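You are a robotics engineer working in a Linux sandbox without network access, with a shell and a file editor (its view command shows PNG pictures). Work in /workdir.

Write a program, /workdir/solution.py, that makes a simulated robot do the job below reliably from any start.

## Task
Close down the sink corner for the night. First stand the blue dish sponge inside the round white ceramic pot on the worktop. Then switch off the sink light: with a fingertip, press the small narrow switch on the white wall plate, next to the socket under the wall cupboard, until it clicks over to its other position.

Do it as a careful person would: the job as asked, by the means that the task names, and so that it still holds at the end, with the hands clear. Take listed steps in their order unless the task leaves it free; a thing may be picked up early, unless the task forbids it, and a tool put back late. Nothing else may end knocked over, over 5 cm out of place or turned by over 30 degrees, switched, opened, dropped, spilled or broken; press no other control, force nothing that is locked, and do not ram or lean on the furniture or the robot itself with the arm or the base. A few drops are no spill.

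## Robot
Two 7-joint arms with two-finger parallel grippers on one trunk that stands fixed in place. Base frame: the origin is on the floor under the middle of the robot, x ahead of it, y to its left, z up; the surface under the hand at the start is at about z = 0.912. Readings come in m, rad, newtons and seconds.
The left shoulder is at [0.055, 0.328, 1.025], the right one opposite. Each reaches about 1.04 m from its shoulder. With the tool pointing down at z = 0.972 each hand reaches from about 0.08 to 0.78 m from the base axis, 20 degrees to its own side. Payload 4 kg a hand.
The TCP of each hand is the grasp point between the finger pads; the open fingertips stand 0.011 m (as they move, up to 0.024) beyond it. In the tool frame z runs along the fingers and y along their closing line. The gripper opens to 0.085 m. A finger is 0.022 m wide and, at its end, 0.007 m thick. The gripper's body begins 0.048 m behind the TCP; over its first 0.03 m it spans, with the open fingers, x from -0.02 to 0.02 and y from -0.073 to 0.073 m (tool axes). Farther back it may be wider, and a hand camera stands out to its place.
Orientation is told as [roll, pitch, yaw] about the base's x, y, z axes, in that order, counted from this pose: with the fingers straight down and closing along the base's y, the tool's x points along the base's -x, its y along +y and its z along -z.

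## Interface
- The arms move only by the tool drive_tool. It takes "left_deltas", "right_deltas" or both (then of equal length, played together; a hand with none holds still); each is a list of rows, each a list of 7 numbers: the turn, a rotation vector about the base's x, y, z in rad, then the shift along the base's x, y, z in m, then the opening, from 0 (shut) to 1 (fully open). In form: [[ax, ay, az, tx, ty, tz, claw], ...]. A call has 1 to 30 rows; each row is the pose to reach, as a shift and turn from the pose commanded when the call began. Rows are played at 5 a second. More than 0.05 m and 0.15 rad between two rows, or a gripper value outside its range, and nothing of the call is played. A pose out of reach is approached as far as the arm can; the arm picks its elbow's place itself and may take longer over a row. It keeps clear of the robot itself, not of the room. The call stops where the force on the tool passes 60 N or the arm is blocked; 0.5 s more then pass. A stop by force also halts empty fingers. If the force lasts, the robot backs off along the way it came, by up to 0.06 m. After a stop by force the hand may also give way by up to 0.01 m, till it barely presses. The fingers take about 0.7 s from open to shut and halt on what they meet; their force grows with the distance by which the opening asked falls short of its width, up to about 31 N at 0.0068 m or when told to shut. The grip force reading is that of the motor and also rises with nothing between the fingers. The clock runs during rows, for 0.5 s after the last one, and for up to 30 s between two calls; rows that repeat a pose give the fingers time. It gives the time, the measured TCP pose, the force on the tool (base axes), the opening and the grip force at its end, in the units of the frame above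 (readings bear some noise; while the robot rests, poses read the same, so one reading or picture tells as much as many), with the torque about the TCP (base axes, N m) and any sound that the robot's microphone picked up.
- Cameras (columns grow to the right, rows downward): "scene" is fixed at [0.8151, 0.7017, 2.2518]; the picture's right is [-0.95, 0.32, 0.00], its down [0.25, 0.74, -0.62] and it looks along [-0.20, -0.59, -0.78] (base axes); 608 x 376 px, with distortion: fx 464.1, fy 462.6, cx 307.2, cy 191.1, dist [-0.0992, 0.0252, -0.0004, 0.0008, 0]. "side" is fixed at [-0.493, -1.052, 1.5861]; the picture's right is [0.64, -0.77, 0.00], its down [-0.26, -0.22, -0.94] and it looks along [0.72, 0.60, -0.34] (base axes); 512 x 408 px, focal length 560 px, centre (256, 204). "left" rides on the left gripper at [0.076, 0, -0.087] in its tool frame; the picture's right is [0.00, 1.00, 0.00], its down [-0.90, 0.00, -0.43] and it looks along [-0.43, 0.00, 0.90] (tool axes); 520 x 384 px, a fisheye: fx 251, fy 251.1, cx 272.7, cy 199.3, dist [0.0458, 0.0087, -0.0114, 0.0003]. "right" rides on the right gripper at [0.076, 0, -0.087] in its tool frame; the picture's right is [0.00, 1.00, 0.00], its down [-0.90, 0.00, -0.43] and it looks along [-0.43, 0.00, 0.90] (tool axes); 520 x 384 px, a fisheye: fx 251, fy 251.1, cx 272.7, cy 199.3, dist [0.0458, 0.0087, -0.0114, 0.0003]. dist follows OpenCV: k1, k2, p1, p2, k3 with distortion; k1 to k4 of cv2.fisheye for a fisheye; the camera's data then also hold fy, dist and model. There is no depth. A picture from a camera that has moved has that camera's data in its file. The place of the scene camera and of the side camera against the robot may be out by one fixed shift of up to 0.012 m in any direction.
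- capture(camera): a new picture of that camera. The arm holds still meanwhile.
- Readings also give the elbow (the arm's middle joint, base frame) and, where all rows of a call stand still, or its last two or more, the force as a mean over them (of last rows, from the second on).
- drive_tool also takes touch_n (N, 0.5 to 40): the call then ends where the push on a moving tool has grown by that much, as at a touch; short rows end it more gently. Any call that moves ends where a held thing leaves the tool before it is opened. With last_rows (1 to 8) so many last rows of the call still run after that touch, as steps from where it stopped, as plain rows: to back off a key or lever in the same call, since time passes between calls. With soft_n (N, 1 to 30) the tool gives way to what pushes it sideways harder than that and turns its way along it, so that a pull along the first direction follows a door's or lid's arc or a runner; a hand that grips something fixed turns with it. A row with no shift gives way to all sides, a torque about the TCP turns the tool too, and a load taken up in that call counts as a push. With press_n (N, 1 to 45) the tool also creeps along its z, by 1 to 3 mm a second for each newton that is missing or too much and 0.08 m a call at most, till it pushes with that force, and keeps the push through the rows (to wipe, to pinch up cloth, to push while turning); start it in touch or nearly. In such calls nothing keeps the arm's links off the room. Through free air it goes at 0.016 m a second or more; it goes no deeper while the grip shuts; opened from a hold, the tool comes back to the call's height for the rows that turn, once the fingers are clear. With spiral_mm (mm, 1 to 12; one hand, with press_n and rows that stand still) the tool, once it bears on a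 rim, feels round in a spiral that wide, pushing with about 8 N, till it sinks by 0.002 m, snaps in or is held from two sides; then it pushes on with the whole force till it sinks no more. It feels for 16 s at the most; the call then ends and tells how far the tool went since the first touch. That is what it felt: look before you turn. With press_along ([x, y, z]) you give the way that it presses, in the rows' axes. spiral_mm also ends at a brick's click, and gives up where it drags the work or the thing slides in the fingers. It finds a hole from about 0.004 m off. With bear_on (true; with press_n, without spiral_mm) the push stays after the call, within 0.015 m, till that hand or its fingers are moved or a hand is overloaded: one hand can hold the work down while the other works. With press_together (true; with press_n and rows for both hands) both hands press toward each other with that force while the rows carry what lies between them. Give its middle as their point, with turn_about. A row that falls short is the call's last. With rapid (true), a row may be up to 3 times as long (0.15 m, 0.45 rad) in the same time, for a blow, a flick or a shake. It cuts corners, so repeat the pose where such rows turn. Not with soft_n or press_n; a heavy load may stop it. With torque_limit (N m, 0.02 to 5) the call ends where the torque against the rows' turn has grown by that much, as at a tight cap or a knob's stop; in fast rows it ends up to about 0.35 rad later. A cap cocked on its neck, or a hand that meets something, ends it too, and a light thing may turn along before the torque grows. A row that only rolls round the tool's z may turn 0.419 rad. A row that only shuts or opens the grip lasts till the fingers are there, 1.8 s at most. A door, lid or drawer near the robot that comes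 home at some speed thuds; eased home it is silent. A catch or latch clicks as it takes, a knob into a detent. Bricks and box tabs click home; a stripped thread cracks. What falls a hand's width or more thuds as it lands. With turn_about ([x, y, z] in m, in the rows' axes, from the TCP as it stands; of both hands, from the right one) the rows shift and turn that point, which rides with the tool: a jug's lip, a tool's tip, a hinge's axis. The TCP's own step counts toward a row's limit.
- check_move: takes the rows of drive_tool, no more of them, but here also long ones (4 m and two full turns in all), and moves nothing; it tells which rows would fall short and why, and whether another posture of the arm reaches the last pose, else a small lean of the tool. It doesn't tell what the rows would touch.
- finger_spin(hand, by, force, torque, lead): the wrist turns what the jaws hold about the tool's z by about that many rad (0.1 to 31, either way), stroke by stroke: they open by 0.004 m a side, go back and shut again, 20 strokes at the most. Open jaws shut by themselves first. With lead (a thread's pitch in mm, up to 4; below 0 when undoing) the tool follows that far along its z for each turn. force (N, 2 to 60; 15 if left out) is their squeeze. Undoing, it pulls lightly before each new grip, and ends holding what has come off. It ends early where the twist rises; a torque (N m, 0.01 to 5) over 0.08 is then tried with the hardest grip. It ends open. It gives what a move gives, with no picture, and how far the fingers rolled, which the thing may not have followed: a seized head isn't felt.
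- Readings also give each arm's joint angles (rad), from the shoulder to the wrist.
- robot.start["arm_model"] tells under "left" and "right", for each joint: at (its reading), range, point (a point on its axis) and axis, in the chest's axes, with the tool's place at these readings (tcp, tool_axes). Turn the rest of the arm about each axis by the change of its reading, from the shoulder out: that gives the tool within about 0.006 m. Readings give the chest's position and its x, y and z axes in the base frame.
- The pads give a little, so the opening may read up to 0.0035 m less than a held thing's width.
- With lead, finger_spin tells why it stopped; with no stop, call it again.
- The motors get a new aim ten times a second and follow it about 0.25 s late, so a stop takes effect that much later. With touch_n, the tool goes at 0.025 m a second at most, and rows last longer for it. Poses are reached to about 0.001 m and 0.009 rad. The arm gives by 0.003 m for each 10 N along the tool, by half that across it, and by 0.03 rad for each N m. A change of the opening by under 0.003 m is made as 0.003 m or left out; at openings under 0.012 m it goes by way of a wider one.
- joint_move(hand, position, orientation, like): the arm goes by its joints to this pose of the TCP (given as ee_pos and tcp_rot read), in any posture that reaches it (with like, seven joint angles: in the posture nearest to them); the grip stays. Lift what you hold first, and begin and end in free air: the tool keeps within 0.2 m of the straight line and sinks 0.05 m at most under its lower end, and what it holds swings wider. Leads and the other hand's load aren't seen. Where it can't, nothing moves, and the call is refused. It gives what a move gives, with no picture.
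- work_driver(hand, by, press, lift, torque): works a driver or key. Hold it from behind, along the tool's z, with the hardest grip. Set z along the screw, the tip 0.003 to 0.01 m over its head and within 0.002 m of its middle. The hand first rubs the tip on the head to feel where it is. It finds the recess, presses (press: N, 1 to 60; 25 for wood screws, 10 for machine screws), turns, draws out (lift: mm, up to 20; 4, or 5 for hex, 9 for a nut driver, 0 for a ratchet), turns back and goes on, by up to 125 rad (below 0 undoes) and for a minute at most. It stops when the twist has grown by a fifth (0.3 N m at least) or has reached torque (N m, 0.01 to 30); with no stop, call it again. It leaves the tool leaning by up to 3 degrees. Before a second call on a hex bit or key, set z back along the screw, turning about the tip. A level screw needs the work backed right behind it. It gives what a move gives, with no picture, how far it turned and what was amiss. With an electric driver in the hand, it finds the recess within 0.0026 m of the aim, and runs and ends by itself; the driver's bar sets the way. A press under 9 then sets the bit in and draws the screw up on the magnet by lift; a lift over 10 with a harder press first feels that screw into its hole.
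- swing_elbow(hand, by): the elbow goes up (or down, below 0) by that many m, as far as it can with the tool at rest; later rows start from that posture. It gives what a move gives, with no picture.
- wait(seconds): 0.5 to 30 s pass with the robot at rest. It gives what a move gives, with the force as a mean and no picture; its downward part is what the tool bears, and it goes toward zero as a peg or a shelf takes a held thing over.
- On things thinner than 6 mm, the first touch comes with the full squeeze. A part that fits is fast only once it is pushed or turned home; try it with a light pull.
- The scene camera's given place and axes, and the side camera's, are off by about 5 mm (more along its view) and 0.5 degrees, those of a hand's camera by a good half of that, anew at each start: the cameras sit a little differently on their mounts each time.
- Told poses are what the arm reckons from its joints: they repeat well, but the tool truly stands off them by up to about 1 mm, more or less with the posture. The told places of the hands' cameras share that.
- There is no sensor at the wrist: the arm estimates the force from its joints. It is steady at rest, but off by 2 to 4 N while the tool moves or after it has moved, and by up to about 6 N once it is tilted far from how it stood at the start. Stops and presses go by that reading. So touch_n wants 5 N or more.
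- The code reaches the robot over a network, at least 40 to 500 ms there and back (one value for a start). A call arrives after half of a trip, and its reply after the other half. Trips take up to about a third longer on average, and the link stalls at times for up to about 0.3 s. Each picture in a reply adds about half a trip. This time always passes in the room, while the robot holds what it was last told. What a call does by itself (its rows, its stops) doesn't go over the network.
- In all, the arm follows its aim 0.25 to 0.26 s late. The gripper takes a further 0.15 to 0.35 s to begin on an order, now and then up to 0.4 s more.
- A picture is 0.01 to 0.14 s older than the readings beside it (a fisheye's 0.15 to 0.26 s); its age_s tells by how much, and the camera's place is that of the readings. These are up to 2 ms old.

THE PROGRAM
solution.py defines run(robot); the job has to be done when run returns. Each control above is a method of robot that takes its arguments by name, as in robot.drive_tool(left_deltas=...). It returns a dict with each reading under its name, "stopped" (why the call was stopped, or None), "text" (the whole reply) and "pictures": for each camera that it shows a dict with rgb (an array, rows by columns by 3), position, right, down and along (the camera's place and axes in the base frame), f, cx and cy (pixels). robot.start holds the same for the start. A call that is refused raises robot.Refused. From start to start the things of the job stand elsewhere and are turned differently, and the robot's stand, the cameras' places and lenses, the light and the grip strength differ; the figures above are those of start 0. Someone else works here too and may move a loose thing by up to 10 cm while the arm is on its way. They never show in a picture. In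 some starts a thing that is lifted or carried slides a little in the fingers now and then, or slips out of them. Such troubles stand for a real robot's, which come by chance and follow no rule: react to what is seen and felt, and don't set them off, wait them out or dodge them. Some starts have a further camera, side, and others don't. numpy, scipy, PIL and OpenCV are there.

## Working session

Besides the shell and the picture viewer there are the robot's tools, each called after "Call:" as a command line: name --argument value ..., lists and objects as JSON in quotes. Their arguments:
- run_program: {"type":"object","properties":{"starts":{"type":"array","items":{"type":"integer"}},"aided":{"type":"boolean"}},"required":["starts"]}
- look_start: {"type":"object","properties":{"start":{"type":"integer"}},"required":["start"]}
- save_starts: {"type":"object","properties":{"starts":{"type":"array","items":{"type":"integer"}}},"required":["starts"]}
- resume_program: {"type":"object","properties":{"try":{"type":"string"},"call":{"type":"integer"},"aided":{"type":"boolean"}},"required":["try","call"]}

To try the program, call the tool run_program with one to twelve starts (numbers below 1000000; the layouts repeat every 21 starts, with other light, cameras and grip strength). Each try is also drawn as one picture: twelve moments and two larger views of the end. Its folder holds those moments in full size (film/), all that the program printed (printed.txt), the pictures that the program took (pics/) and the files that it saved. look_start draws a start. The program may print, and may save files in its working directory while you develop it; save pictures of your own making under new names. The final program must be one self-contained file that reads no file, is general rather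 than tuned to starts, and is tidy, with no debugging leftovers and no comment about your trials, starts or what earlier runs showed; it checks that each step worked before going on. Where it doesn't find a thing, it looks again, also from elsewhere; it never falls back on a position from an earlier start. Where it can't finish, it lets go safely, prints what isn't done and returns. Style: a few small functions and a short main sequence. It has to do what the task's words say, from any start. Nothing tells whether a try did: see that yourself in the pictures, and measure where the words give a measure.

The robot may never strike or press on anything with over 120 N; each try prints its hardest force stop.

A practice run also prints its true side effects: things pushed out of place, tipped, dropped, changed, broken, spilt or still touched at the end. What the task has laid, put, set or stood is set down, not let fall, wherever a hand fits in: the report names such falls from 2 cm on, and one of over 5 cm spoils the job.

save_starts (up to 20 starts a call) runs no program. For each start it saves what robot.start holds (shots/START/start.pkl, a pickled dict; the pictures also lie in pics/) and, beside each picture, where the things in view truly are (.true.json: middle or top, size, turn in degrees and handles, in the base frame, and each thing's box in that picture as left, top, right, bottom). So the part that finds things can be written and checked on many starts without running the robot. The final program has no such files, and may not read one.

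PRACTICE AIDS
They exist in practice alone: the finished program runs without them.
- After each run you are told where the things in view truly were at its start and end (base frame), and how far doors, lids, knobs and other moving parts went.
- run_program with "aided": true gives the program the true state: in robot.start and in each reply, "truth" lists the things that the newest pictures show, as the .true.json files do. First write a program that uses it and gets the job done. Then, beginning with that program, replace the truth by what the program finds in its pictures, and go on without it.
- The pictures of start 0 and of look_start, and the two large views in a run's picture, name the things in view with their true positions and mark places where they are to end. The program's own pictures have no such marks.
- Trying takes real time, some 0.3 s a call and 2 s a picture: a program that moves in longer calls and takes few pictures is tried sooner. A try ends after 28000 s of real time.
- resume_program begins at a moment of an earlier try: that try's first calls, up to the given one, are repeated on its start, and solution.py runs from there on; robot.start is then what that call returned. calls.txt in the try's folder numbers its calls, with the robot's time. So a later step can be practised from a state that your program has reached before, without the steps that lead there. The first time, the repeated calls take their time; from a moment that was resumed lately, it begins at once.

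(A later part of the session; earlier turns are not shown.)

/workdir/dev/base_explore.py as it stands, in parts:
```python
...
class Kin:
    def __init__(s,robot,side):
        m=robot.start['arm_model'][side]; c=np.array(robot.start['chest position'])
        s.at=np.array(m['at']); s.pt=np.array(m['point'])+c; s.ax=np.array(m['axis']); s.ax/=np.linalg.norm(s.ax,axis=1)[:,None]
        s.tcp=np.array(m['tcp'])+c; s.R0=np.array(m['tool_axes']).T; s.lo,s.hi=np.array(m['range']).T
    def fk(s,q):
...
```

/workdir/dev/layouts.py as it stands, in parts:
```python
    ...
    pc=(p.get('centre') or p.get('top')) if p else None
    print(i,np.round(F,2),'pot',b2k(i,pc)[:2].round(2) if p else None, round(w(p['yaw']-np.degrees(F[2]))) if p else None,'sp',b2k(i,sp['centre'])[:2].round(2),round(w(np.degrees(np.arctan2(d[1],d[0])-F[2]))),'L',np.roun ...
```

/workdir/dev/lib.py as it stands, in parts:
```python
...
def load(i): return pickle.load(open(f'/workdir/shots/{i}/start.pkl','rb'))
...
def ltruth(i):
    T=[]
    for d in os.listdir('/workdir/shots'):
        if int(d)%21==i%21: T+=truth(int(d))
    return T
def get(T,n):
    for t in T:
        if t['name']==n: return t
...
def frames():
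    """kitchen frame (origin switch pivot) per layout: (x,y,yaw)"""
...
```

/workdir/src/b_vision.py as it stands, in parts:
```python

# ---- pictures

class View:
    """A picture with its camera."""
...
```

```bash
cd /workdir; python -c "import scipy,numpy,cv2;print(scipy.__version__,numpy.__version__,cv2.__version__)"
cat > src/a_head.py <<'E'
"""Stand the dish sponge in the ceramic pot, then switch the sink light off.

Poses are 4x4 matrices in the base frame, lengths are metres. The kitchen frame has its origin on the
floor under the light switch, x into the wall and y towards the sink; it is found in the pictures.
"""
from itertools import accumulate, product

import cv2
import numpy as np
from numpy.linalg import inv, norm
from scipy import ndimage
from scipy.optimize import least_squares
from scipy.spatial.transform import Rotation

# Sizes of the furniture and of the things.
WORKTOP_Z, SWITCH_Z = 0.912, 1.193
WORKTOP_FRONT, STOVE_SIDE, SINK_SIDE = -0.636, -0.222, 0.195
RIM_Z, POT_FLOOR_Z = WORKTOP_Z + 0.104, WORKTOP_Z + 0.036
POT_MOUTH = np.array([0.050, 0.033])
POT_BOX = (-0.065, -0.043, -0.104), (0.065, 0.043, -0.004)
SPONGE = np.array([0.068, 0.024, 0.092])
FURNITURE = [((-0.65, -2, 0), (1, 2, WORKTOP_Z)),  # worktop
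             ((0, -2, 0), (1, 2, 3)),  # wall
             ((-0.335, -2, 1.35), (1, 0.10, 3)),  # wall cupboard
             ((-0.37, -0.20, 1.41), (1, -0.14, 1.51)),  # its knob
             ((-0.41, -2, 1.35), (1, STOVE_SIDE, 3)),  # microwave
             ((-0.70, -2, 0), (1, STOVE_SIDE, 0.96)),  # stove
             ((-0.10, -2, 0), (1, STOVE_SIDE, 1.19)),  # its back panel
             ((-0.35, -0.54, 0), (1, -0.29, 1.18)),  # kettle
             ((-0.34, 0.50, 0), (1, 0.90, 1.33))]  # tap
ROBOT_BODY = [((-0.09, -0.04, 0), (-0.01, 0.04, 1.5)), ((-0.09, -0.09, 1.5), (0.08, 0.09, 1.65))]
# Balls that cover the hand: x, y, z in the tool frame, and radius.
HAND = np.array([(0, side * y, z, radius) for side in (-1, 1) for y, z, radius in
                 ((0.046, -0.003, 0.014), (0.052, -0.035, 0.02), (0.05, -0.07, 0.025), (0.015, -0.075, 0.03))]
                + [(0, 0, -z, 0.043) for z in (0.11, 0.16, 0.21, 0.26)]
                + [(-0.04, 0, -0.11, 0.028), (0.08, 0, -0.10, 0.03), (0.05, -0.025, -0.15, 0.03),
                   (0.05, 0.025, -0.15, 0.03)])


class Failed(Exception):
    """A step that can't be finished."""


# ---- geometry

def frame(place=(0, 0, 0), rotation=np.eye(3)):
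    """Pose from a place and a rotation matrix; both may be arrays of them."""
    place, rotation = np.asarray(place, float), np.asarray(rotation)
    pose = np.zeros(np.broadcast_shapes(place.shape[:-1], rotation.shape[:-2]) + (4, 4))
    pose[..., :3, :3], pose[..., :3, 3], pose[..., 3, 3] = rotation, place, 1
    return pose


def turn(axes, *degrees):
    """Pose turned about its own axes, such as "ZY", by these angles."""
    angles = np.stack(np.broadcast_arrays(*degrees), -1)
    matrices = Rotation.from_euler(axes, angles.reshape(-1, len(axes)), degrees=True).as_matrix()
    return frame(rotation=matrices.reshape(angles.shape[:-1] + (3, 3)))


def shift(x=0.0, y=0.0, z=0.0):
    return frame(np.stack(np.broadcast_arrays(x, y, z), -1))


def level(x, y, yaw):
    return shift(x, y) @ turn("Z", yaw)


def pointing(bearing, tilt):
    """Attitude of the tool with the camera on top, tilted from straight down towards this bearing."""
    return turn("ZYZ", bearing, 180 - tilt, 180)


def apply(pose, points):
    return points @ np.swapaxes(pose[..., :3, :3], -1, -2) + pose[..., None, :3, 3]


def offset(start, end):
    """Rotation vector and shift that lead from one pose to the other."""
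    spin = Rotation.from_matrix(end[..., :3, :3] @ np.swapaxes(start[..., :3, :3], -1, -2))
    return np.concatenate([spin.as_rotvec(), end[..., :3, 3] - start[..., :3, 3]], -1)


def apart(first, second):
    return norm(first[:3, 3] - second[:3, 3])


E
cat > src/c_arm.py <<'E'
# ---- the arm

class Arm:
    """One arm: its newest readings, a model to rehearse moves on, and the moves themselves."""

    def __init__(self, robot, side):
        self.robot, self.side, self.reply = robot, side, robot.start
        model = robot.start["arm_model"][side]
        chest = frame(robot.start["chest position"], np.transpose(robot.start["chest axes"]))
        self.home, (self.low, self.high) = np.array(model["at"]), np.transpose(model["range"])
        self.pivots, self.axes = apply(chest, np.array(model["point"])), np.array(model["axis"]) @ chest[:3, :3].T
        self.home_tool = chest @ frame(model["tcp"], np.transpose(model["tool_axes"]))
        self.gap = OPEN

    def read(self, name):
        return np.array(self.reply[f"{self.side}_{name}"])

    @property
    def tool(self):
        told = Rotation.from_euler("xyz", self.read("tcp_rot")).as_matrix()
        return frame(self.read("ee_pos"), told @ np.diag([-1, 1, -1]))

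    def look(self):
        return View(self.robot.capture(camera=self.side)["pictures"][self.side])

    def move(self, goal, step=0.03, **options):
        """Go straight to a pose. Only a touch that was asked for may end the move early."""
        change = offset(self.tool, goal)
        count = int(np.clip(np.ceil(max(norm(change[:3]) / 0.12, norm(change[3:]) / step)), 1, 29))
        rows = [[*(change * k / count).tolist(), self.gap / OPEN] for k in (*range(1, count + 1), count)]
        self.reply = self.robot.drive_tool(**{f"{self.side}_deltas": rows}, **options)
        if not options and (self.reply["stopped"] or apart(self.tool, goal) > 0.03):
            raise Failed(f"the hand didn't get where it was sent ({self.reply['stopped'] or 'out of reach'})")

    def grip(self, gap):
        self.gap = gap
        self.move(self.tool)

    def posture(self, joints):
        """Pivots, axes and tool pose for each row of joint angles."""
        spins = Rotation.from_rotvec(((joints - self.home)[..., None] * self.axes).reshape(-1, 3))
        steps = frame(self.pivots, spins.as_matrix().reshape(-1, 7, 3, 3)) @ frame(-self.pivots)
        links = np.stack(list(accumulate(np.swapaxes(steps, 0, 1), np.matmul)), 1)
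        axes = np.einsum("nkij,kj->nki", links[..., :3, :3], self.axes)
        return apply(links, self.pivots[:, None])[:, :, 0], axes, links[:, -1] @ self.home_tool

    def balls(self, joints):
        """Centres and radii of balls that cover the arm and the hand."""
        pivots, _, tool = self.posture(joints)
        upper, fore = (np.linspace(pivots[:, a], pivots[:, a + 2], n, axis=1)[:, 1:] for a, n in ((1, 3), (3, 6)))
        return np.hstack([upper, fore, apply(tool, HAND[:, :3])]), np.r_[[0.07] * 3, [0.055] * 6, HAND[:, 3]]

    def room(self, joints, boxes):
        """Least distance from the arm to boxes, each given as its frame, low corner and high corner."""
        centres, radii = self.balls(joints)
        inside = [(apply(inv(pose), centres), low, high) for pose, low, high in boxes]
        return (np.min([norm(p - np.clip(p, low, high), axis=-1) for p, low, high in inside], 0) - radii).min(-1)

    def strain(self, joints):
        """How far each joint is into the last stretch before its limit."""
        return joints - np.clip(joints, self.low + 0.35, self.high - 0.35)

    def track(self, joints, goals):
        """Joint angles with which the arm would follow the tool to poses near by."""
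        for _ in range(3):
            pivots, axes, tool = self.posture(joints)
            columns = np.concatenate([axes, np.cross(axes, tool[:, None, :3, 3] - pivots)], -1)
            jacobian, relief = np.swapaxes(columns, 1, 2), -0.05 * self.strain(joints)[..., None]
            relief[:, 3] = 0
            wanted = offset(tool, goals)[..., None] - jacobian @ relief
            change = columns @ np.linalg.solve(jacobian @ columns + 1e-4 * np.eye(6), wanted) + relief
            joints = np.clip(joints + np.clip(change[..., 0], -0.3, 0.3), self.low, self.high)
        return joints

    def rehearse(self, routes, boxes, steps=12):
        """Cost of each route of poses: low with room to spare, infinite if blocked or out of reach."""
        joints = np.tile(self.read("joint angles"), (len(routes), 1))
        costs, alive = np.zeros(len(routes)), np.arange(len(routes))
        least = min(0.004, self.room(joints[:1], boxes)[0] - 0.002)
        for leg, left in product(range(routes.shape[1]), range(steps, 0, -1)):
            tool = self.posture(joints)[2]
            change = offset(tool, routes[alive, leg]) / left
            goals = frame(tool[:, :3, 3] + change[:, 3:],
                          Rotation.from_rotvec(change[:, :3]).as_matrix() @ tool[:, :3, :3])
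            after = self.track(joints, goals)
            room, miss = self.room(after, boxes), norm(offset(self.posture(after)[2], goals), axis=1)
            costs[alive] += (0.1 * norm(after - joints, axis=1) + (self.strain(after) ** 2).sum(1)
                             + 300 * np.maximum(0.05 - room, 0) ** 2)
            good = (room > least) & (miss < 0.004)
            costs[alive[~good]] = np.inf
            alive, joints = alive[good], after[good]
            if not good.any():
                break
        return costs


E
cat > src/d_job.py <<'E'
# ---- the job

class Job:
    """The working arm and what is known of the room."""

    def __init__(self, robot):
        self.robot, self.pot = robot, None
        self.kitchen = locate_kitchen(robot)
        self.arm, idle = sorted((Arm(robot, side) for side in ("left", "right")),
                                key=lambda arm: norm(arm.pivots[1] - self.kitchen[:3, 3]))
        centres = idle.balls(idle.home[None])[0][0, ::3]
        self.own_boxes = [(np.eye(4), *box) for box in (*ROBOT_BODY, *zip(centres - 0.08, centres + 0.08))]

    def plan(self, routes, dislikes=0.0):
        """Index and poses of the best route, with a pose put first that leads the arm into it."""
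        boxes = self.own_boxes + [(self.kitchen, *box) for box in FURNITURE]
        if self.pot is not None:
            boxes.append((self.pot, *POT_BOX))
        leads = [self.arm.tool] + [self.kitchen @ shift(x, 0, 1.15) @ pointing(bearing, tilt) for x in (-0.55, -0.45)
                                   for bearing, tilt in ((-90, 0), (0, 45), (90, 0))]
        ways = np.array([[lead, *route] for lead in leads for route in routes])
        costs = (self.arm.rehearse(ways, boxes).reshape(len(leads), -1) + dislikes).ravel()
        best = costs.argmin()
        if np.isinf(costs[best]):
            raise Failed("there is no free way for the arm")
        return best % len(routes), ways[best]

    def travel(self, poses):
        for pose in poses:
            if norm(offset(self.arm.tool, pose)) > 1e-3:
                self.arm.move(pose)

    def look_at(self, point, distance, bearing, tilt):
        """Picture of a point of the kitchen, taken from about this distance, bearing and tilt."""
        changes = np.array(list(product((0, -20, 20, -40, 40), (0, -10, 10), (1, 0.8))))
        routes = [[self.kitchen @ shift(*point) @ pointing(bearing + aside, tilt + up)
                   @ frame(-CAMERA - SIGHT * distance * share)] for aside, up, share in changes]
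        self.travel(self.plan(routes, np.abs(changes - (0, 0, 1)) @ (0.02, 0.05, 3))[1])
        return self.arm.look()


OPEN = 0.085
CAMERA, SIGHT = np.array([0.076, 0, -0.087]), np.array([-0.26, 0, 0.966])
CARRY_Z = RIM_Z + 0.022 + SPONGE[2] / 2


def backed_off(tool):
    """Pose above and behind this one, from which the camera sees what is between the fingers there."""
    return shift(z=0.07) @ tool @ shift(z=-0.08)


def grasps(sponge):
    """Ways to take the sponge by one end: tool pose, the width between the fingers, and a dislike."""
    for end, bearing, tilt in product((0, 180), (0, 90, 180, 270), (0, 15, 30, 45, 60, 70, 80)):
        across = bearing % 180 == 90
        depth = 0.002 if across else 0.004 + 0.012 * np.cos(np.radians(tilt))
        tool = sponge @ turn("X", end) @ shift(z=SPONGE[2] / 2 - depth) @ pointing(bearing, tilt)
        tool[2, 3] = max(tool[2, 3], WORKTOP_Z + 0.027)
        if tool[2, 2] < -0.1 and abs(tool[2, 1]) < 0.5:
            yield tool, SPONGE[0 if across else 1], 2.0 * across + abs(tilt - 30) / 100


def placings(pot, held):
    """Ways to set the held sponge in the pot: poses to look from, over it, in it and clear of it."""
    for way, skew in product((0, 180), (0, -12, 12)):
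        upright = pot @ turn("Z", way + skew)
        over, down = (shift(z=z - RIM_Z) @ upright @ held for z in (CARRY_Z, POT_FLOOR_Z + SPONGE[2] / 2))
        ahead = np.cross(over[:3, 1], (0, 0, -1))
        look = frame(-ahead * (0.06 + 0.13 * ahead @ over[:3, 2])) @ over
        yield [look, over, down, backed_off(down)], abs(skew) / 6


def hold_of(sponge, tool):
    """Pose of the tool in the frame of the sponge, with the held end counted as its top."""
    held = inv(sponge) @ tool
    return held if held[2, 3] > 0 else turn("X", 180) @ held


def plan_transfer(job, sponge):
    options = []
    for tool, width, dislike in grasps(sponge):
        for route, more in placings(job.pot, hold_of(sponge, tool)):
            lifted = shift(z=route[0][2, 3] - tool[2, 3]) @ tool
            options.append(([backed_off(tool), tool, lifted, *route], dislike + more, width))
    routes, dislikes, widths = zip(*options)
    index, way = job.plan(routes, np.array(dislikes))
    return way, widths[index]


def plan_press(job, plate):
    attitudes = np.array(list(product((0, -15, 15, -30, 30), (80, 85, 92, 100))))
    routes = [[plate @ shift(x, 0, z) @ pointing(*attitude) @ shift(0.011, 0, -0.024)
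               for x, z in ((-0.06, -0.03), (-0.03, 0.022), (0, 0.022), (-0.005, 0))] for attitude in attitudes]
    return job.plan(routes, np.abs(attitudes - (0, 92)) @ (0.03, 0.06))[1]
E
cat > dev/mc.py <<'E'
import sys,time; sys.path.insert(0,'/workdir/dev')
import lib, numpy as np
exec(''.join(open('/workdir/src/'+n).read() for n in('a_head.py','b_vision.py','c_arm.py','d_job.py')))
POTS={0:(-0.29,-0.16,-73),1:(-0.3,0.0,0),5:(-0.16,0.08,15)}
def layout(i):
    T=lib.ltruth(i); F=lib.frames()[i%21]; K=level(F[0],F[1],np.degrees(F[2])); p=lib.get(T,'sponge pot'); sp=lib.get(T,'dish sponge')
    C=np.array(sp['corners'])[:,:2]; d=np.linalg.svd(C-C.mean(0))[2][0]
    S=shift(z=0.958)@level(*sp['centre'][:2],np.degrees(np.arctan2(d[1],d[0])))
    P=shift(z=RIM_Z)@(level(*(p.get('centre') or p.get('top'))[:2],p['yaw']) if p else K@level(*POTS[i%21]))
    return K,P,S
class Mock:
    def __init__(s,i):
        s.start=lib.load(i); s.rep=dict(s.start); s.m={d:Arm(s,d) for d in('left','right')}
    def drive_tool(s,**kw):
        side='left' if 'left_deltas' in kw else 'right'; a=s.m[side]; a.reply=s.rep; t=a.tool; q=a.read('joint angles')[None]
        for r in np.array(kw[side+'_deltas']):
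            q=a.track(q,frame(t[:3,3]+r[3:6],Rotation.from_rotvec(r[:3]).as_matrix()@t[:3,:3])[None])
        t=a.posture(q)[2][0]; s.rep=dict(s.rep); s.rep.update({side+'_joint angles':q[0],side+'_ee_pos':t[:3,3],side+'_tcp_rot':Rotation.from_matrix(t[:3,:3]@np.diag([-1,1,-1])).as_euler('xyz')})
        return s.rep
COST=[]
_r=Arm.rehearse
def reh(s,routes,boxes):
    c=_r(s,routes,boxes); COST.append((round(float(c.min()),1),int(np.isfinite(c).sum()))); s.boxes=boxes; return c
Arm.rehearse=reh
def att(K,t):
    z=(inv(K)@t)[:3]; return round(np.degrees(np.arctan2(z[0,1],-z[1,1]))),round(np.degrees(np.arccos(np.clip(-z[2,2],-1,1))))
def trial(i,K,P,S):
    global locate_kitchen
    locate_kitchen=lambda r:K; COST.clear(); r=Mock(i); job=Job(r); st='survey'; out=''; t=time.time()
    try:
        job.look_at((-0.42,0,0.95),0.40,0,40); st='survey2'
        job.look_at((-0.10,0,1.05),0.52,0,78); st='transfer'
        job.pot=P; way,w=plan_transfer(job,S); job.travel(way); out+=f' w{w} g{att(K,way[2])} p{att(K,way[-1])}'; st='plate'
        job.look_at((0,0,1.17),0.33,0,88); st='press'
        way=plan_press(job,K@shift(z=SWITCH_Z)); job.travel(way); out+=f' s{att(K,way[-1])} q{job.arm.read("joint angles").round(1)}'; st='ok'
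    except Failed as e: st='FAIL '+st+' '+str(e)
    return st,f'{job.arm.side[0]} {out} {COST} {time.time()-t:.1f}s'
if __name__=='__main__':
    for i in range(21): print(i,*trial(i,*layout(i)),flush=True)
E
python dev/mc.py
```

```text
1.16.1 2.3.5 4.12.0Traceback (most recent call last):
  File "/workdir/dev/mc.py", line 39, in <module>
    for i in range(21): print(i,*trial(i,*layout(i)),flush=True)
                                 ~~~~~^^^^^^^^^^^^^^
  File "/workdir/dev/mc.py", line 31, in trial
    job.look_at((-0.42,0,0.95),0.40,0,40); st='survey2'
    ~~~~~~~~~~~^^^^^^^^^^^^^^^^^^^^^^^^^^
  File "<string>", line 352, in look_at
  File "<string>", line 336, in plan
  File "/workdir/dev/mc.py", line 23, in reh
    c=_r(s,routes,boxes); COST.append((round(float(c.min()),1),int(np.isfinite(c).sum()))); s.boxes=boxes; return c
  File "<string>", line 297, in rehearse
  File "<string>", line 275, in room
ValueError: operands could not be broadcast together with shapes (1,23) (25,) 
```

```bash
cd /workdir; sed -i 's/\[0.07\] \* 3, \[0.055\] \* 6/[0.07] * 2, [0.055] * 5/' src/c_arm.py; timeout 550 python dev/mc.py
```

```text
Traceback (most recent call last):
  File "/workdir/dev/mc.py", line 39, in <module>
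    for i in range(21): print(i,*trial(i,*layout(i)),flush=True)
                                 ~~~~~^^^^^^^^^^^^^^
  File "/workdir/dev/mc.py", line 31, in trial
    job.look_at((-0.42,0,0.95),0.40,0,40); st='survey2'
    ~~~~~~~~~~~^^^^^^^^^^^^^^^^^^^^^^^^^^
  File "<string>", line 353, in look_at
  File "<string>", line 242, in look
AttributeError: 'Mock' object has no attribute 'capture'
```

```bash
cd /workdir; sed -i 's/^Arm.rehearse=reh/Arm.rehearse=reh; Arm.look=lambda s:None/' dev/mc.py; OMP_NUM_THREADS=1 timeout 550 python dev/mc.py
```

```text
0 ok r  w0.024 g(-90, 60) p(-73, 60) s(0, 100) q[-0.2  0.6  0.1  1.8  0.2 -1.  -0.2] [(0.2, 87), (0.1, 75), (2.6, 61), (0.2, 104), (6.8, 2)] 2.3s
1 ok l  w0.068 g(34, 45) p(-90, 45) s(0, 100) q[ 0.1  1.  -0.5  1.1  2.7  0.8 -2.4] [(0.2, 62), (0.1, 107), (2.7, 18), (1.2, 88), (6.1, 10)] 3.2s
2 ok r  w0.068 g(-81, 30) p(24, 30) s(0, 100) q[ 2.1 -1.2  1.6  1.7  0.1 -0.7  1.2] [(0.2, 65), (0.1, 101), (2.1, 63), (0.2, 123), (6.1, 12)] 3.1s
3 ok r  w0.068 g(-4, 30) p(-80, 30) s(0, 100) q[ 2.6 -0.8  2.8  1.3 -2.5  0.7  2.9] [(0.3, 98), (0.1, 131), (2.0, 94), (0.2, 90), (8.0, 7)] 3.1s
4 ok r  w0.068 g(55, 60) p(34, 60) s(0, 92) q[-1.   1.4 -1.8  1.4  2.7  0.6 -1.1] [(0.2, 102), (0.1, 100), (1.8, 57), (0.1, 84), (8.9, 4)] 2.7s
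5 FAIL transfer there is no free way for the arm l  [(0.3, 74), (0.4, 45), (inf, 0)] 1.4s
6 ok r  w0.024 g(54, 60) p(34, 60) s(0, 100) q[ 2.3 -0.9  1.9  1.9  0.  -1.   0.9] [(0.3, 127), (0.1, 95), (2.5, 60), (0.1, 101), (6.2, 12)] 3.0s
7 ok r  w0.068 g(10, 70) p(5, 70) s(0, 100) q[ 1.9 -1.3  1.5  1.7  0.1 -0.5  1.3] [(0.2, 67), (0.1, 111), (1.9, 46), (0.1, 132), (6.1, 11)] 3.0s
8 ok r  w0.068 g(78, 45) p(59, 45) s(0, 100) q[ 2.6 -1.   2.2  1.4  0.1 -0.7  0.7] [(0.2, 131), (0.1, 137), (2.0, 56), (0.3, 100), (6.1, 12)] 3.0s
9 FAIL press there is no free way for the arm l  w0.068 g(43, 30) p(7, 30) [(0.3, 74), (0.3, 52), (2.0, 22), (0.4, 54), (inf, 0)] 1.8s
10 ok r  w0.068 g(17, 30) p(28, 30) s(0, 100) q[ 0.2  1.   0.7  1.2 -2.9  0.8  2.3] [(0.2, 72), (0.1, 140), (1.7, 93), (0.3, 108), (7.5, 10)] 2.6s
11 FAIL transfer there is no free way for the arm r  [(0.5, 11), (0.1, 51), (inf, 0)] 1.4s
12 ok r  w0.024 g(71, 60) p(21, 60) s(0, 100) q[ 2.3 -1.2  1.6  1.7 -0.  -0.9  1.3] [(0.2, 68), (0.1, 79), (2.9, 45), (0.5, 78), (6.3, 14)] 2.7s
13 ok r  w0.024 g(-72, 60) p(27, 60) s(0, 100) q[ 0.3  1.2 -0.4  0.5  2.5  0.5 -2.2] [(0.2, 36), (0.1, 69), (8.8, 4), (0.9, 52), (6.2, 8)] 2.1s
14 ok r  w0.024 g(-117, 60) p(-38, 60) s(0, 100) q[-2.5 -1.1 -1.7  1.5  0.1 -0.9 -1.3] [(0.2, 69), (0.1, 85), (3.7, 36), (0.1, 92), (6.1, 8)] 2.7s
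15 ok r  w0.068 g(-17, 30) p(26, 30) s(0, 100) q[-0.6  1.1 -1.   1.2  0.4 -0.5  0.5] [(0.2, 51), (0.1, 113), (1.7, 65), (0.2, 110), (6.1, 10)] 2.4s
16 ok r  w0.024 g(41, 60) p(-14, 60) s(0, 100) q[ 0.8  0.9  0.6  1.4 -0.7 -0.7  0.1] [(0.5, 74), (0.1, 87), (5.8, 11), (0.1, 46), (6.1, 6)] 2.5s
17 ok l  w0.024 g(-12, 60) p(13, 60) s(0, 100) q[ 0.   1.  -0.6  1.1  2.8  0.8 -2.3] [(0.2, 66), (0.1, 104), (3.9, 8), (0.2, 99), (6.3, 10)] 2.5s
18 ok l  w0.068 g(-132, 70) p(24, 70) s(0, 100) q[ 0.6  1.1  0.5  0.7 -1.1 -0.4  0.7] [(0.3, 28), (0.1, 51), (3.1, 5), (0.1, 55), (6.2, 6)] 2.1s
19 ok l  w0.068 g(-57, 15) p(64, 15) s(0, 100) q[ 0.7  1.2  1.1  1.  -0.6 -0.3 -0.4] [(0.2, 31), (0.1, 47), (1.7, 15), (0.4, 110), (6.1, 8)] 1.6s
20 ok r  w0.068 g(7, 60) p(-5, 60) s(0, 100) q[-0.5  0.6 -0.1  1.8 -2.7  1.   2.9] [(0.2, 106), (0.1, 84), (3.7, 19), (0.1, 79), (6.9, 10)] 2.8s
```

```bash
cd /workdir; python - <<'E'
import re
def sub(f,a,b):
    s=open(f).read(); assert a in s,(f,a); open(f,'w').write(s.replace(a,b))
sub('src/c_arm.py','''        return np.hstack([upper, fore, apply(tool, HAND[:, :3])]), np.r_[[0.07] * 2, [0.055] * 5, HAND[:, 3]]
''','''        finger = np.array([(0, 0.004 + self.gap / 2, -0.004, 0.012), (0, 0.01 + self.gap / 2, -0.04, 0.02),
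                           (0, 0.035 + self.gap / 5, -0.07, 0.023)])
        hand = np.r_[finger, finger * (1, -1, 1, 1), HAND]
        return np.hstack([upper, fore, apply(tool, hand[:, :3])]), np.r_[[0.07] * 2, [0.055] * 5, hand[:, 3]]
''')
sub('src/c_arm.py','''"""Least distance from the arm to boxes, each given as its frame, low corner and high corner."""''','''"""Least distance, in radii, from a ball's centre to boxes given as frame, low and high corner."""''')
sub('src/c_arm.py',"inside], 0) - radii)","inside], 0) / radii)")
sub('src/c_arm.py',"least = min(0.004, self.room(joints[:1], boxes)[0] - 0.002)","least = min(1.1, 0.9 * self.room(joints[:1], boxes)[0])")
sub('src/c_arm.py',"300 * np.maximum(0.05 - room, 0) ** 2","np.maximum(1.8 - room, 0) ** 2")
s=open('src/a_head.py').read(); a=s.index('# Balls that'); b=s.index('class Failed')
s=s[:a]+'''# Balls that cover the hand's body and its camera: x, y, z in the tool frame, and radius.
HAND = [*((0, 0, -z, 0.043) for z in (0.11, 0.16, 0.21, 0.26)), (0, 0, -0.07, 0.023), (-0.04, 0, -0.11, 0.028),
        (0.08, 0, -0.10, 0.03), (0.05, -0.025, -0.15, 0.03), (0.05, 0.025, -0.15, 0.03)]


'''+s[b:]; open('src/a_head.py','w').write(s)
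sub('src/d_job.py','''        centres = idle.balls(idle.home[None])[0][0, ::3]
        self.own_boxes = [(np.eye(4), *box) for box in (*ROBOT_BODY, *zip(centres - 0.08, centres + 0.08))]
''','''        self.own_boxes = [(np.eye(4), *box) for box in ROBOT_BODY]
        self.park(idle)

    def park(self, idle):
        """Swing the other arm aside if it stands near the work, and keep clear of it from then on."""
        if abs((inv(self.kitchen) @ idle.tool)[1, 3]) < 0.6:
            shoulder = frame(idle.pivots[1])
            arc = shoulder @ turn("Z", np.sign(shoulder[1, 3]) * np.array([45, 90])) @ inv(shoulder) @ idle.tool
            if np.isfinite(idle.rehearse(arc[None], self.boxes())[0]):
                idle.travel(arc)
        centres = idle.balls(idle.read("joint angles")[None])[0][0, ::3]
        self.own_boxes += [(np.eye(4), centre - 0.08, centre + 0.08) for centre in centres]

    def boxes(self):
        pot = [] if self.pot is None else [(self.pot, *POT_BOX)]
        return self.own_boxes + pot + [(self.kitchen, *box) for box in FURNITURE]
''')
sub('src/d_job.py','''        boxes = self.own_boxes + [(self.kitchen, *box) for box in FURNITURE]
        if self.pot is not None:
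            boxes.append((self.pot, *POT_BOX))
''','')
sub('src/d_job.py','rehearse(ways, boxes)','rehearse(ways, self.boxes())')
sub('src/d_job.py','''    def travel(self, poses):
        for pose in poses:
            if norm(offset(self.arm.tool, pose)) > 1e-3:
                self.arm.move(pose)

''','')
sub('src/d_job.py','self.travel(','self.arm.travel(')
sub('src/c_arm.py','''    def grip(self''','''    def travel(self, poses):
        for pose in poses:
            if norm(offset(self.tool, pose)) > 0.001:
                self.move(pose)

    def grip(self''')
sub('dev/mc.py','job.travel','job.arm.travel')
sub('dev/mc.py',"        job.look_at((0,0,1.17)","        job.arm.gap=0; job.look_at((0,0,1.17)")
E
OMP_NUM_THREADS=1 timeout 550 python dev/mc.py
```

```text
0 ok r  w0.024 g(-90, 60) p(-73, 60) s(-15, 92) q[-0.4  0.6 -0.5  1.7  2.7  0.9 -2.5] [(0.2, 86), (0.1, 73), (1.0, 63), (0.1, 104), (0.1, 41)] 2.4s
1 ok l  w0.024 g(-56, 30) p(0, 30) s(0, 92) q[ 0.   1.  -0.8  1.1  2.5  0.7 -2. ] [(0.7, 1), (0.3, 61), (0.1, 114), (0.8, 58), (0.3, 103), (0.1, 45)] 3.1s
2 ok r  w0.024 g(9, 30) p(-66, 30) s(0, 92) q[-0.6  0.7 -0.5  1.6  0.4 -0.6 -0. ] [(0.2, 65), (0.1, 101), (1.0, 114), (0.3, 115), (0.1, 42)] 2.9s
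3 ok r  w0.024 g(-94, 30) p(10, 30) s(0, 92) q[-0.   0.8  0.5  1.3 -2.5  0.8  2.2] [(0.3, 98), (0.1, 130), (0.8, 142), (0.2, 94), (0.1, 51)] 3.5s
4 ok r  w0.068 g(55, 60) p(34, 60) s(0, 92) q[-1.   1.4 -1.8  1.4  2.7  0.6 -1.1] [(0.2, 102), (0.1, 100), (0.6, 55), (0.1, 84), (0.2, 42)] 3.0s
5 FAIL transfer there is no free way for the arm l  [(1.4, 1), (0.3, 79), (0.3, 48), (inf, 0)] 1.6s
6 ok r  w0.024 g(54, 45) p(34, 45) s(0, 92) q[ 2.4 -0.6  2.2  1.9 -0.1 -0.8  0.6] [(0.3, 127), (0.1, 95), (0.4, 77), (0.1, 95), (0.8, 58)] 3.3s
7 ok r  w0.068 g(10, 70) p(5, 70) s(0, 92) q[ 1.9 -1.1  1.6  1.7 -0.2 -0.4  1.3] [(0.2, 67), (0.1, 111), (0.6, 52), (0.0, 132), (0.1, 78)] 3.4s
8 ok r  w0.024 g(-12, 30) p(-19, 30) s(0, 92) q[ 2.6 -0.9  2.3  1.3 -0.  -0.5  0.6] [(0.2, 131), (0.1, 136), (0.8, 121), (0.3, 107), (0.1, 56)] 3.5s
9 ok l  w0.068 g(43, 30) p(7, 30) s(-15, 100) q[-2.6 -1.4 -1.6  0.5  0.  -0.2 -1.5] [(0.7, 1), (0.3, 82), (0.2, 55), (0.7, 28), (0.2, 54), (0.2, 9)] 2.1s
10 ok r  w0.024 g(-73, 30) p(-62, 30) s(0, 92) q[ 0.2  1.   0.9  1.1  0.5 -0.7 -1.2] [(0.2, 72), (0.1, 139), (0.7, 141), (0.1, 99), (0.1, 84)] 3.2s
11 ok r  w0.024 g(-39, 30) p(0, 30) s(0, 100) q[ 0.6  1.1  0.2  0.7  2.   0.7 -2.2] [(inf, 0), (0.5, 11), (0.1, 51), (1.6, 4), (0.3, 52), (0.1, 31)] 2.0s
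12 ok r  w0.024 g(71, 60) p(21, 60) s(0, 92) q[ 2.3 -1.2  1.5  1.7 -0.3 -0.8  1.6] [(0.3, 67), (0.1, 78), (0.7, 80), (0.1, 78), (0.3, 66)] 2.9s
13 ok r  w0.024 g(-72, 60) p(27, 60) s(0, 100) q[ 0.3  1.2 -0.4  0.5  2.5  0.5 -2.2] [(inf, 0), (0.2, 36), (0.1, 68), (5.1, 4), (0.7, 52), (0.2, 16)] 2.1s
14 ok r  w0.024 g(-117, 60) p(-38, 60) s(0, 92) q[-2.5 -1.1 -1.7  1.5  0.4 -0.9 -1.4] [(0.2, 69), (0.1, 84), (1.7, 30), (0.1, 92), (0.1, 52)] 2.6s
15 ok r  w0.024 g(-107, 45) p(-64, 45) s(0, 92) q[-0.4  0.9 -0.5  1.1  0.5 -0.4 -0.1] [(0.2, 51), (0.1, 113), (0.7, 99), (0.1, 68), (0.1, 42)] 2.3s
16 ok r  w0.024 g(41, 45) p(-14, 45) s(0, 92) q[ 0.7  0.8  0.5  1.3  2.4  0.5 -2.7] [(inf, 0), (0.5, 74), (0.1, 87), (1.2, 32), (0.1, 68), (0.1, 45)] 2.5s
17 ok l  w0.024 g(-12, 30) p(13, 30) s(0, 92) q[-2.5 -1.  -2.1  1.1  0.  -0.3 -0.9] [(1.6, 1), (0.2, 66), (0.1, 117), (0.9, 69), (0.2, 81), (0.1, 48)] 2.4s
18 ok l  w0.068 g(-132, 70) p(24, 70) s(0, 100) q[ 0.6  1.1  0.5  0.7 -1.1 -0.4  0.7] [(0.7, 1), (0.3, 32), (0.1, 50), (1.9, 6), (0.0, 55), (0.2, 30)] 2.1s
19 ok l  w0.024 g(33, 15) p(-26, 15) s(0, 100) q[ 0.4  1.   0.3  0.9 -0.6 -0.5  0.3] [(0.7, 1), (0.2, 30), (0.1, 44), (0.8, 18), (0.2, 88), (0.1, 50)] 1.6s
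20 ok r  w0.068 g(7, 60) p(-5, 60) s(0, 92) q[-0.5  0.5 -0.1  1.7 -2.6  0.8  2.8] [(0.2, 103), (0.1, 85), (2.4, 19), (0.1, 79), (0.2, 40)] 2.7s
```

```bash
cd /workdir; cat > dev/why.py <<'E'
import sys; sys.path.insert(0,'/workdir/dev')
import mc; from mc import *
def why(arm,route,boxes,steps=12):
    j=arm.read('joint angles')[None]; worst=(9,)
    for leg,left in product(range(len(route)),range(steps,0,-1)):
        tool=arm.posture(j)[2]; c=offset(tool,route[leg][None])/left
        g=frame(tool[:,:3,3]+c[:,3:],Rotation.from_rotvec(c[:,:3]).as_matrix()@tool[:,:3,:3]); j=arm.track(j,g)
        C,R=arm.balls(j); D=np.array([norm(apply(inv(p),C[0])-np.clip(apply(inv(p),C[0]),lo,hi),axis=-1)/R for p,lo,hi in boxes])
        b,k=np.unravel_index(D.argmin(),D.shape); miss=norm(offset(arm.posture(j)[2],g))
        if D.min()<1.1: return f'leg{leg}.{steps-left} ball{k} box{np.round(boxes[b][1],2)} q{j[0].round(1)}'
        if miss>0.004: return f'leg{leg}.{steps-left} miss q{j[0].round(2)}'
    return 'ok'
if __name__=='__main__':
    o=Arm.rehearse
    def r(s,routes,boxes):
        c=o(s,routes,boxes)
        if np.isinf(c.min()):
            for k in range(0,max(1,len(routes)//7),3 if len(routes)>100 else 1): print(s.side,[att(K,routes[k][m]) for m in ((2,-1) if len(routes[k])>2 else (-1,))],why(s,routes[k],boxes))
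        return c
    Arm.rehearse=r
    for i in map(int,sys.argv[1:]):
        K,P,S=layout(i); print(i,trial(i,K,P,S))
E
python dev/why.py 11 5 | grep -v ', \(0\|15\|30\|45\))'
```

```text
left [(177, 60), (15, 60)] leg1.6 miss q[-2.85 -0.95 -2.42  0.76  1.46 -2.04 -1.2 ]
left [(177, 60), (-165, 60)] leg1.6 miss q[-2.85 -0.95 -2.42  0.76  1.46 -2.04 -1.2 ]
left [(177, 70), (15, 70)] leg1.6 miss q[-2.89 -1.01 -2.5   0.74  1.41 -2.04 -1.27]
left [(177, 70), (-165, 70)] leg1.6 miss q[-2.89 -1.01 -2.5   0.74  1.41 -2.04 -1.27]
left [(177, 80), (15, 80)] leg1.6 miss q[-2.92 -1.06 -2.57  0.74  1.37 -2.04 -1.32]
left [(177, 80), (-165, 80)] leg1.6 miss q[-2.92 -1.06 -2.57  0.74  1.37 -2.04 -1.32]
left [(-93, 60), (105, 60)] leg4.1 miss q[-2.97 -1.31 -2.58  0.03  1.35 -1.93 -1.95]
left [(-93, 60), (-75, 60)] leg4.8 miss q[-3.05 -0.99 -2.28  0.65  1.39 -1.84 -1.54]
left [(-93, 70), (105, 70)] leg4.1 miss q[-2.92 -1.27 -2.6   0.05  1.3  -1.93 -1.75]
left [(-93, 70), (-75, 70)] leg4.8 miss q[-3.05 -1.   -2.32  0.79  1.28 -1.87 -1.42]
left [(-93, 80), (105, 80)] leg4.1 miss q[-2.9  -1.27 -2.68  0.2   1.27 -1.93 -1.63]
left [(-93, 80), (-75, 80)] leg4.7 miss q[-3.05 -0.98 -2.41  1.    1.23 -1.9  -1.27]
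left [(-3, 60), (-165, 60)] leg1.8 ball2 box[-0.09 -0.04  0.  ] q[-1.2 -0.6 -1.8  1.8  0.6  0.3 -1.4]
left [(-3, 60), (15, 60)] leg1.8 ball2 box[-0.09 -0.04  0.  ] q[-1.2 -0.6 -1.8  1.8  0.6  0.3 -1.4]
left [(-3, 70), (-165, 70)] leg1.2 ball1 box[-0.09 -0.04  0.  ] q[-1.2 -0.6 -1.3  2.2  0.7 -0.5 -1.2]
left [(-3, 70), (15, 70)] leg1.2 ball1 box[-0.09 -0.04  0.  ] q[-1.2 -0.6 -1.3  2.2  0.7 -0.5 -1.2]
left [(-3, 80), (-165, 80)] leg1.1 ball1 box[-0.09 -0.04  0.  ] q[-1.3 -0.6 -1.3  2.3  0.7 -0.6 -1.1]
left [(-3, 80), (15, 80)] leg1.1 ball1 box[-0.09 -0.04  0.  ] q[-1.3 -0.6 -1.3  2.3  0.7 -0.6 -1.1]
left [(87, 60), (-75, 60)] leg1.0 ball1 box[-0.09 -0.04  0.  ] q[-1.2 -0.6 -1.3  2.2  0.7 -0.4 -1.2]
left [(87, 60), (105, 60)] leg1.0 ball1 box[-0.09 -0.04  0.  ] q[-1.2 -0.6 -1.3  2.2  0.7 -0.4 -1.2]
left [(87, 70), (-75, 70)] leg1.0 ball1 box[-0.09 -0.04  0.  ] q[-1.3 -0.6 -1.3  2.2  0.7 -0.4 -1.1]
left [(87, 70), (105, 70)] leg1.0 ball1 box[-0.09 -0.04  0.  ] q[-1.3 -0.6 -1.3  2.2  0.7 -0.4 -1.1]
left [(87, 80), (-75, 80)] leg1.0 ball1 box[-0.09 -0.04  0.  ] q[-1.3 -0.6 -1.3  2.2  0.6 -0.5 -1.1]
left [(87, 80), (105, 80)] leg1.0 ball1 box[-0.09 -0.04  0.  ] q[-1.3 -0.6 -1.3  2.2  0.6 -0.5 -1.1]
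```

```bash
cd /workdir; python dev/why.py 11 | head -3; cat > solution.py <<'E'
import numpy as np
def run(robot):
    st=robot.start
    for side in ('right',):
        p=np.array(st[side+'_ee_pos']); print(st[side+'_joint angles'])
        try:
            r=robot.joint_move(hand=side,position=p.tolist(),orientation=[0,0,3.1415],like=[0,0.1,0,1.6,0,1.4,0]); print(r['text'])
        except robot.Refused as e: print('refused',e)
    r=robot.swing_elbow(hand='left',by=0.2); print(r['text'])
E
```

```text
left [(-84, 0)] leg1.10 miss q[-2.86  0.07 -1.36  1.58  0.06  1.55 -3.05]
11 ('ok', 'r  w0.024 g(-39, 30) p(0, 30) s(0, 100) q[ 0.6  1.1  0.2  0.7  2.   0.7 -2.2] [(inf, 0), (0.5, 11), (0.1, 51), (1.6, 4), (0.3, 52), (0.1, 31)] 2.2s')
```

Call:
run_program --starts '[6,12]' --aided true

```text
start 6: the program ran to its end; ended at 11 s after 2 calls; force stops 0; side effects: none; picture: runs/006_start6/film.png
truly, at the start (base frame, m): dish sponge middle [0.361, -0.388, 0.958]; sponge pot top [0.537, -0.283, 0.948], turned -146.0 degrees; faucet spout middle [0.601, 0.351, 1.171], turned to 0.0 degrees (shut -10.0, open 85.0); sponge pot middle [0.537, -0.283, 0.964], turned -146.0 degrees; dish soap pump middle [0.725, 0.479, 1.17], slid to -0.0 (shut 0.0, open 0.016); faucet lever middle [0.722, 0.21, 0.996], turned to 0.0 degrees (shut 0.0, open 50.0); dish soap bottle middle [0.735, 0.479, 1.03], turned -90.0 degrees
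truly, at the end (base frame, m): dish sponge middle [0.361, -0.388, 0.958]; sponge pot top [0.537, -0.283, 0.948], turned -146.0 degrees; faucet spout middle [0.601, 0.351, 1.171], turned to 0.0 degrees (shut -10.0, open 85.0); sponge pot middle [0.537, -0.283, 0.964], turned -146.0 degrees; dish soap pump middle [0.725, 0.479, 1.17], slid to -0.0 (shut 0.0, open 0.016); faucet lever middle [0.722, 0.21, 0.996], turned to 0.0 degrees (shut 0.0, open 50.0); dish soap bottle middle [0.735, 0.479, 1.03], turned -90.0 degrees
truly, parts that move: faucet spout turns from -10 (shut) to 85 (open) degrees: 0 at the start, 0 to 0 on the way, 0 at the end; dish soap pump slides from 0 (shut) to 16 (open) mm: -0 at the start, -0 to -0 on the way, -0 at the end; faucet lever turns from 0 (shut) to 50 (open) degrees: 0 at the start, 0 to 0 on the way, 0 at the end
[1.403, -0.127, 1.29, 1.621, 0.122, 1.555, 3.025]
time_s: 9.4
left_ee_pos: [0.3736, 0.3352, 1.1295]
left_tcp_rot: [0.0, 0.0, 0.0]
left_force: [-0.3, 0.7, -0.6]
left_wrist_torque: [-0.03, 0.03, -0.03]
left_finger_gap: 0.0851
left_grip_force: 0.0
left_joint angles: [-1.18, 0.517, -1.841, 1.567, 0.501, 1.705, 2.515]
left_elbow: [0.125, 0.5221, 1.3939]
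right_ee_pos: [0.373, -0.3346, 1.1297]
right_tcp_rot: [0.003, 0.0, 3.142]
right_force: [1.7, 0.7, -1.7]
right_wrist_torque: [-0.22, 0.31, 0.31]
right_finger_gap: 0.0851
right_grip_force: 0.1
right_joint angles: [0.305, -0.012, 0.319, 1.604, 0.007, 1.55, 0.014]
right_elbow: [0.0589, -0.3359, 1.446]
chest position: [-0.0002, -0.0, 1.0248]
chest axes: [[1.0, 0.0, 0.0], [0.0, 1.0, 0.0], [0.0, 0.0, 1.0]]
time_s: 11.2
left_ee_pos: [0.3736, 0.3353, 1.1295]
left_tcp_rot: [0.0, 0.0, 0.0]
left_force: [-1.7, 1.3, -1.0]
left_wrist_torque: [-0.12, -0.3, 0.09]
left_finger_gap: 0.0851
left_grip_force: 0.0
left_joint angles: [-1.328, 0.195, -1.534, 1.567, 0.195, 1.567, 2.934]
left_elbow: [0.067, 0.4059, 1.439]
left hand out of reach, approached as far as the arm can: row 1
right_ee_pos: [0.373, -0.3346, 1.1297]
right_tcp_rot: [0.003, 0.0, -3.141]
right_force: [1.8, 0.7, -1.7]
right_wrist_torque: [-0.16, 0.35, 0.32]
right_finger_gap: 0.0851
right_grip_force: 0.0
right_joint angles: [0.305, -0.012, 0.319, 1.604, 0.007, 1.55, 0.014]
right_elbow: [0.0589, -0.3359, 1.446]
chest position: [-0.0002, -0.0, 1.0248]
chest axes: [[1.0, 0.0, 0.0], [0.0, 1.0, 0.0], [0.0, 0.0, 1.0]]

start 12: the program ran to its end; ended at 10 s after 2 calls; force stops 0; side effects: none; picture: runs/006_start12/film.png
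truly, at the start (base frame, m): dish sponge middle [0.49, -0.313, 0.958]; sink light switch middle [0.863, -0.35, 1.197], turned to 25.0 degrees (shut -25.0, open 25.0); faucet spout middle [0.629, 0.348, 1.171], turned to 0.0 degrees (shut -10.0, open 85.0); sponge pot middle [0.587, -0.51, 0.964], turned 23.0 degrees; faucet lever middle [0.754, 0.213, 0.996], turned to 0.0 degrees (shut 0.0, open 50.0); dish soap bottle middle [0.758, 0.482, 1.03], turned -88.0 degrees
truly, at the end (base frame, m): dish sponge middle [0.49, -0.313, 0.958]; sponge pot top [0.587, -0.51, 0.948], turned 23.0 degrees; sink light switch middle [0.863, -0.35, 1.197], turned to 25.0 degrees (shut -25.0, open 25.0); faucet spout middle [0.629, 0.348, 1.171], turned to 0.0 degrees (shut -10.0, open 85.0); sponge pot middle [0.587, -0.51, 0.964], turned 23.0 degrees; faucet lever middle [0.754, 0.213, 0.996], turned to 0.0 degrees (shut 0.0, open 50.0); dish soap bottle middle [0.758, 0.482, 1.03], turned -88.0 degrees
truly, parts that move: sink light switch turns from -25 (shut) to 25 (open) degrees: 25 at the start, 25 to 25 on the way, 25 at the end; faucet spout turns from -10 (shut) to 85 (open) degrees: 0 at the start, 0 to 0 on the way, 0 at the end; faucet lever turns from 0 (shut) to 50 (open) degrees: 0 at the start, 0 to 0 on the way, 0 at the end
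[-1.908, -0.37, -1.344, 1.569, -0.363, 1.653, -2.594]
time_s: 8.4
left_ee_pos: [0.3741, 0.336, 1.1288]
left_tcp_rot: [0.004, -0.002, 0.0]
left_force: [0.7, 0.7, -1.6]
left_wrist_torque: [0.01, 0.02, 0.1]
left_finger_gap: 0.0853
left_grip_force: 0.2
left_joint angles: [-1.909, -0.374, -1.344, 1.569, -0.363, 1.651, -2.592]
left_elbow: [0.1031, 0.1771, 1.4141]
right_ee_pos: [0.3731, -0.3351, 1.1293]
right_tcp_rot: [-0.004, 0.0, 3.138]
right_force: [1.2, 0.4, 0.3]
right_wrist_torque: [0.08, 0.19, 0.22]
right_finger_gap: 0.0853
right_grip_force: 0.1
right_joint angles: [-0.271, 0.005, -0.248, 1.588, -0.002, 1.548, 0.021]
right_elbow: [0.0589, -0.3351, 1.4461]
chest position: [0.0, 0.0002, 1.0249]
chest axes: [[1.0, 0.0, 0.0], [0.0, 1.0, 0.0], [0.0, 0.0, 1.0]]
time_s: 10.2
left_ee_pos: [0.3741, 0.336, 1.1287]
left_tcp_rot: [0.004, -0.002, 0.0]
left_force: [0.1, 0.5, -1.6]
left_wrist_torque: [-0.03, -0.07, 0.09]
left_finger_gap: 0.0853
left_grip_force: 0.0
left_joint angles: [-1.864, -0.14, -1.616, 1.569, -0.138, 1.564, -2.894]
left_elbow: [0.067, 0.2639, 1.4412]
left hand out of reach, approached as far as the arm can: row 1
right_ee_pos: [0.373, -0.3351, 1.1294]
right_tcp_rot: [-0.004, 0.0, 3.138]
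right_force: [0.2, -0.7, -0.4]
right_wrist_torque: [0.22, 0.06, 0.2]
right_finger_gap: 0.0853
right_grip_force: 0.0
right_joint angles: [-0.272, 0.003, -0.248, 1.588, -0.002, 1.548, 0.021]
right_elbow: [0.0589, -0.3351, 1.4461]
chest position: [0.0, 0.0002, 1.0249]
chest axes: [[1.0, 0.0, 0.0], [0.0, 1.0, 0.0], [0.0, 0.0, 1.0]]
```

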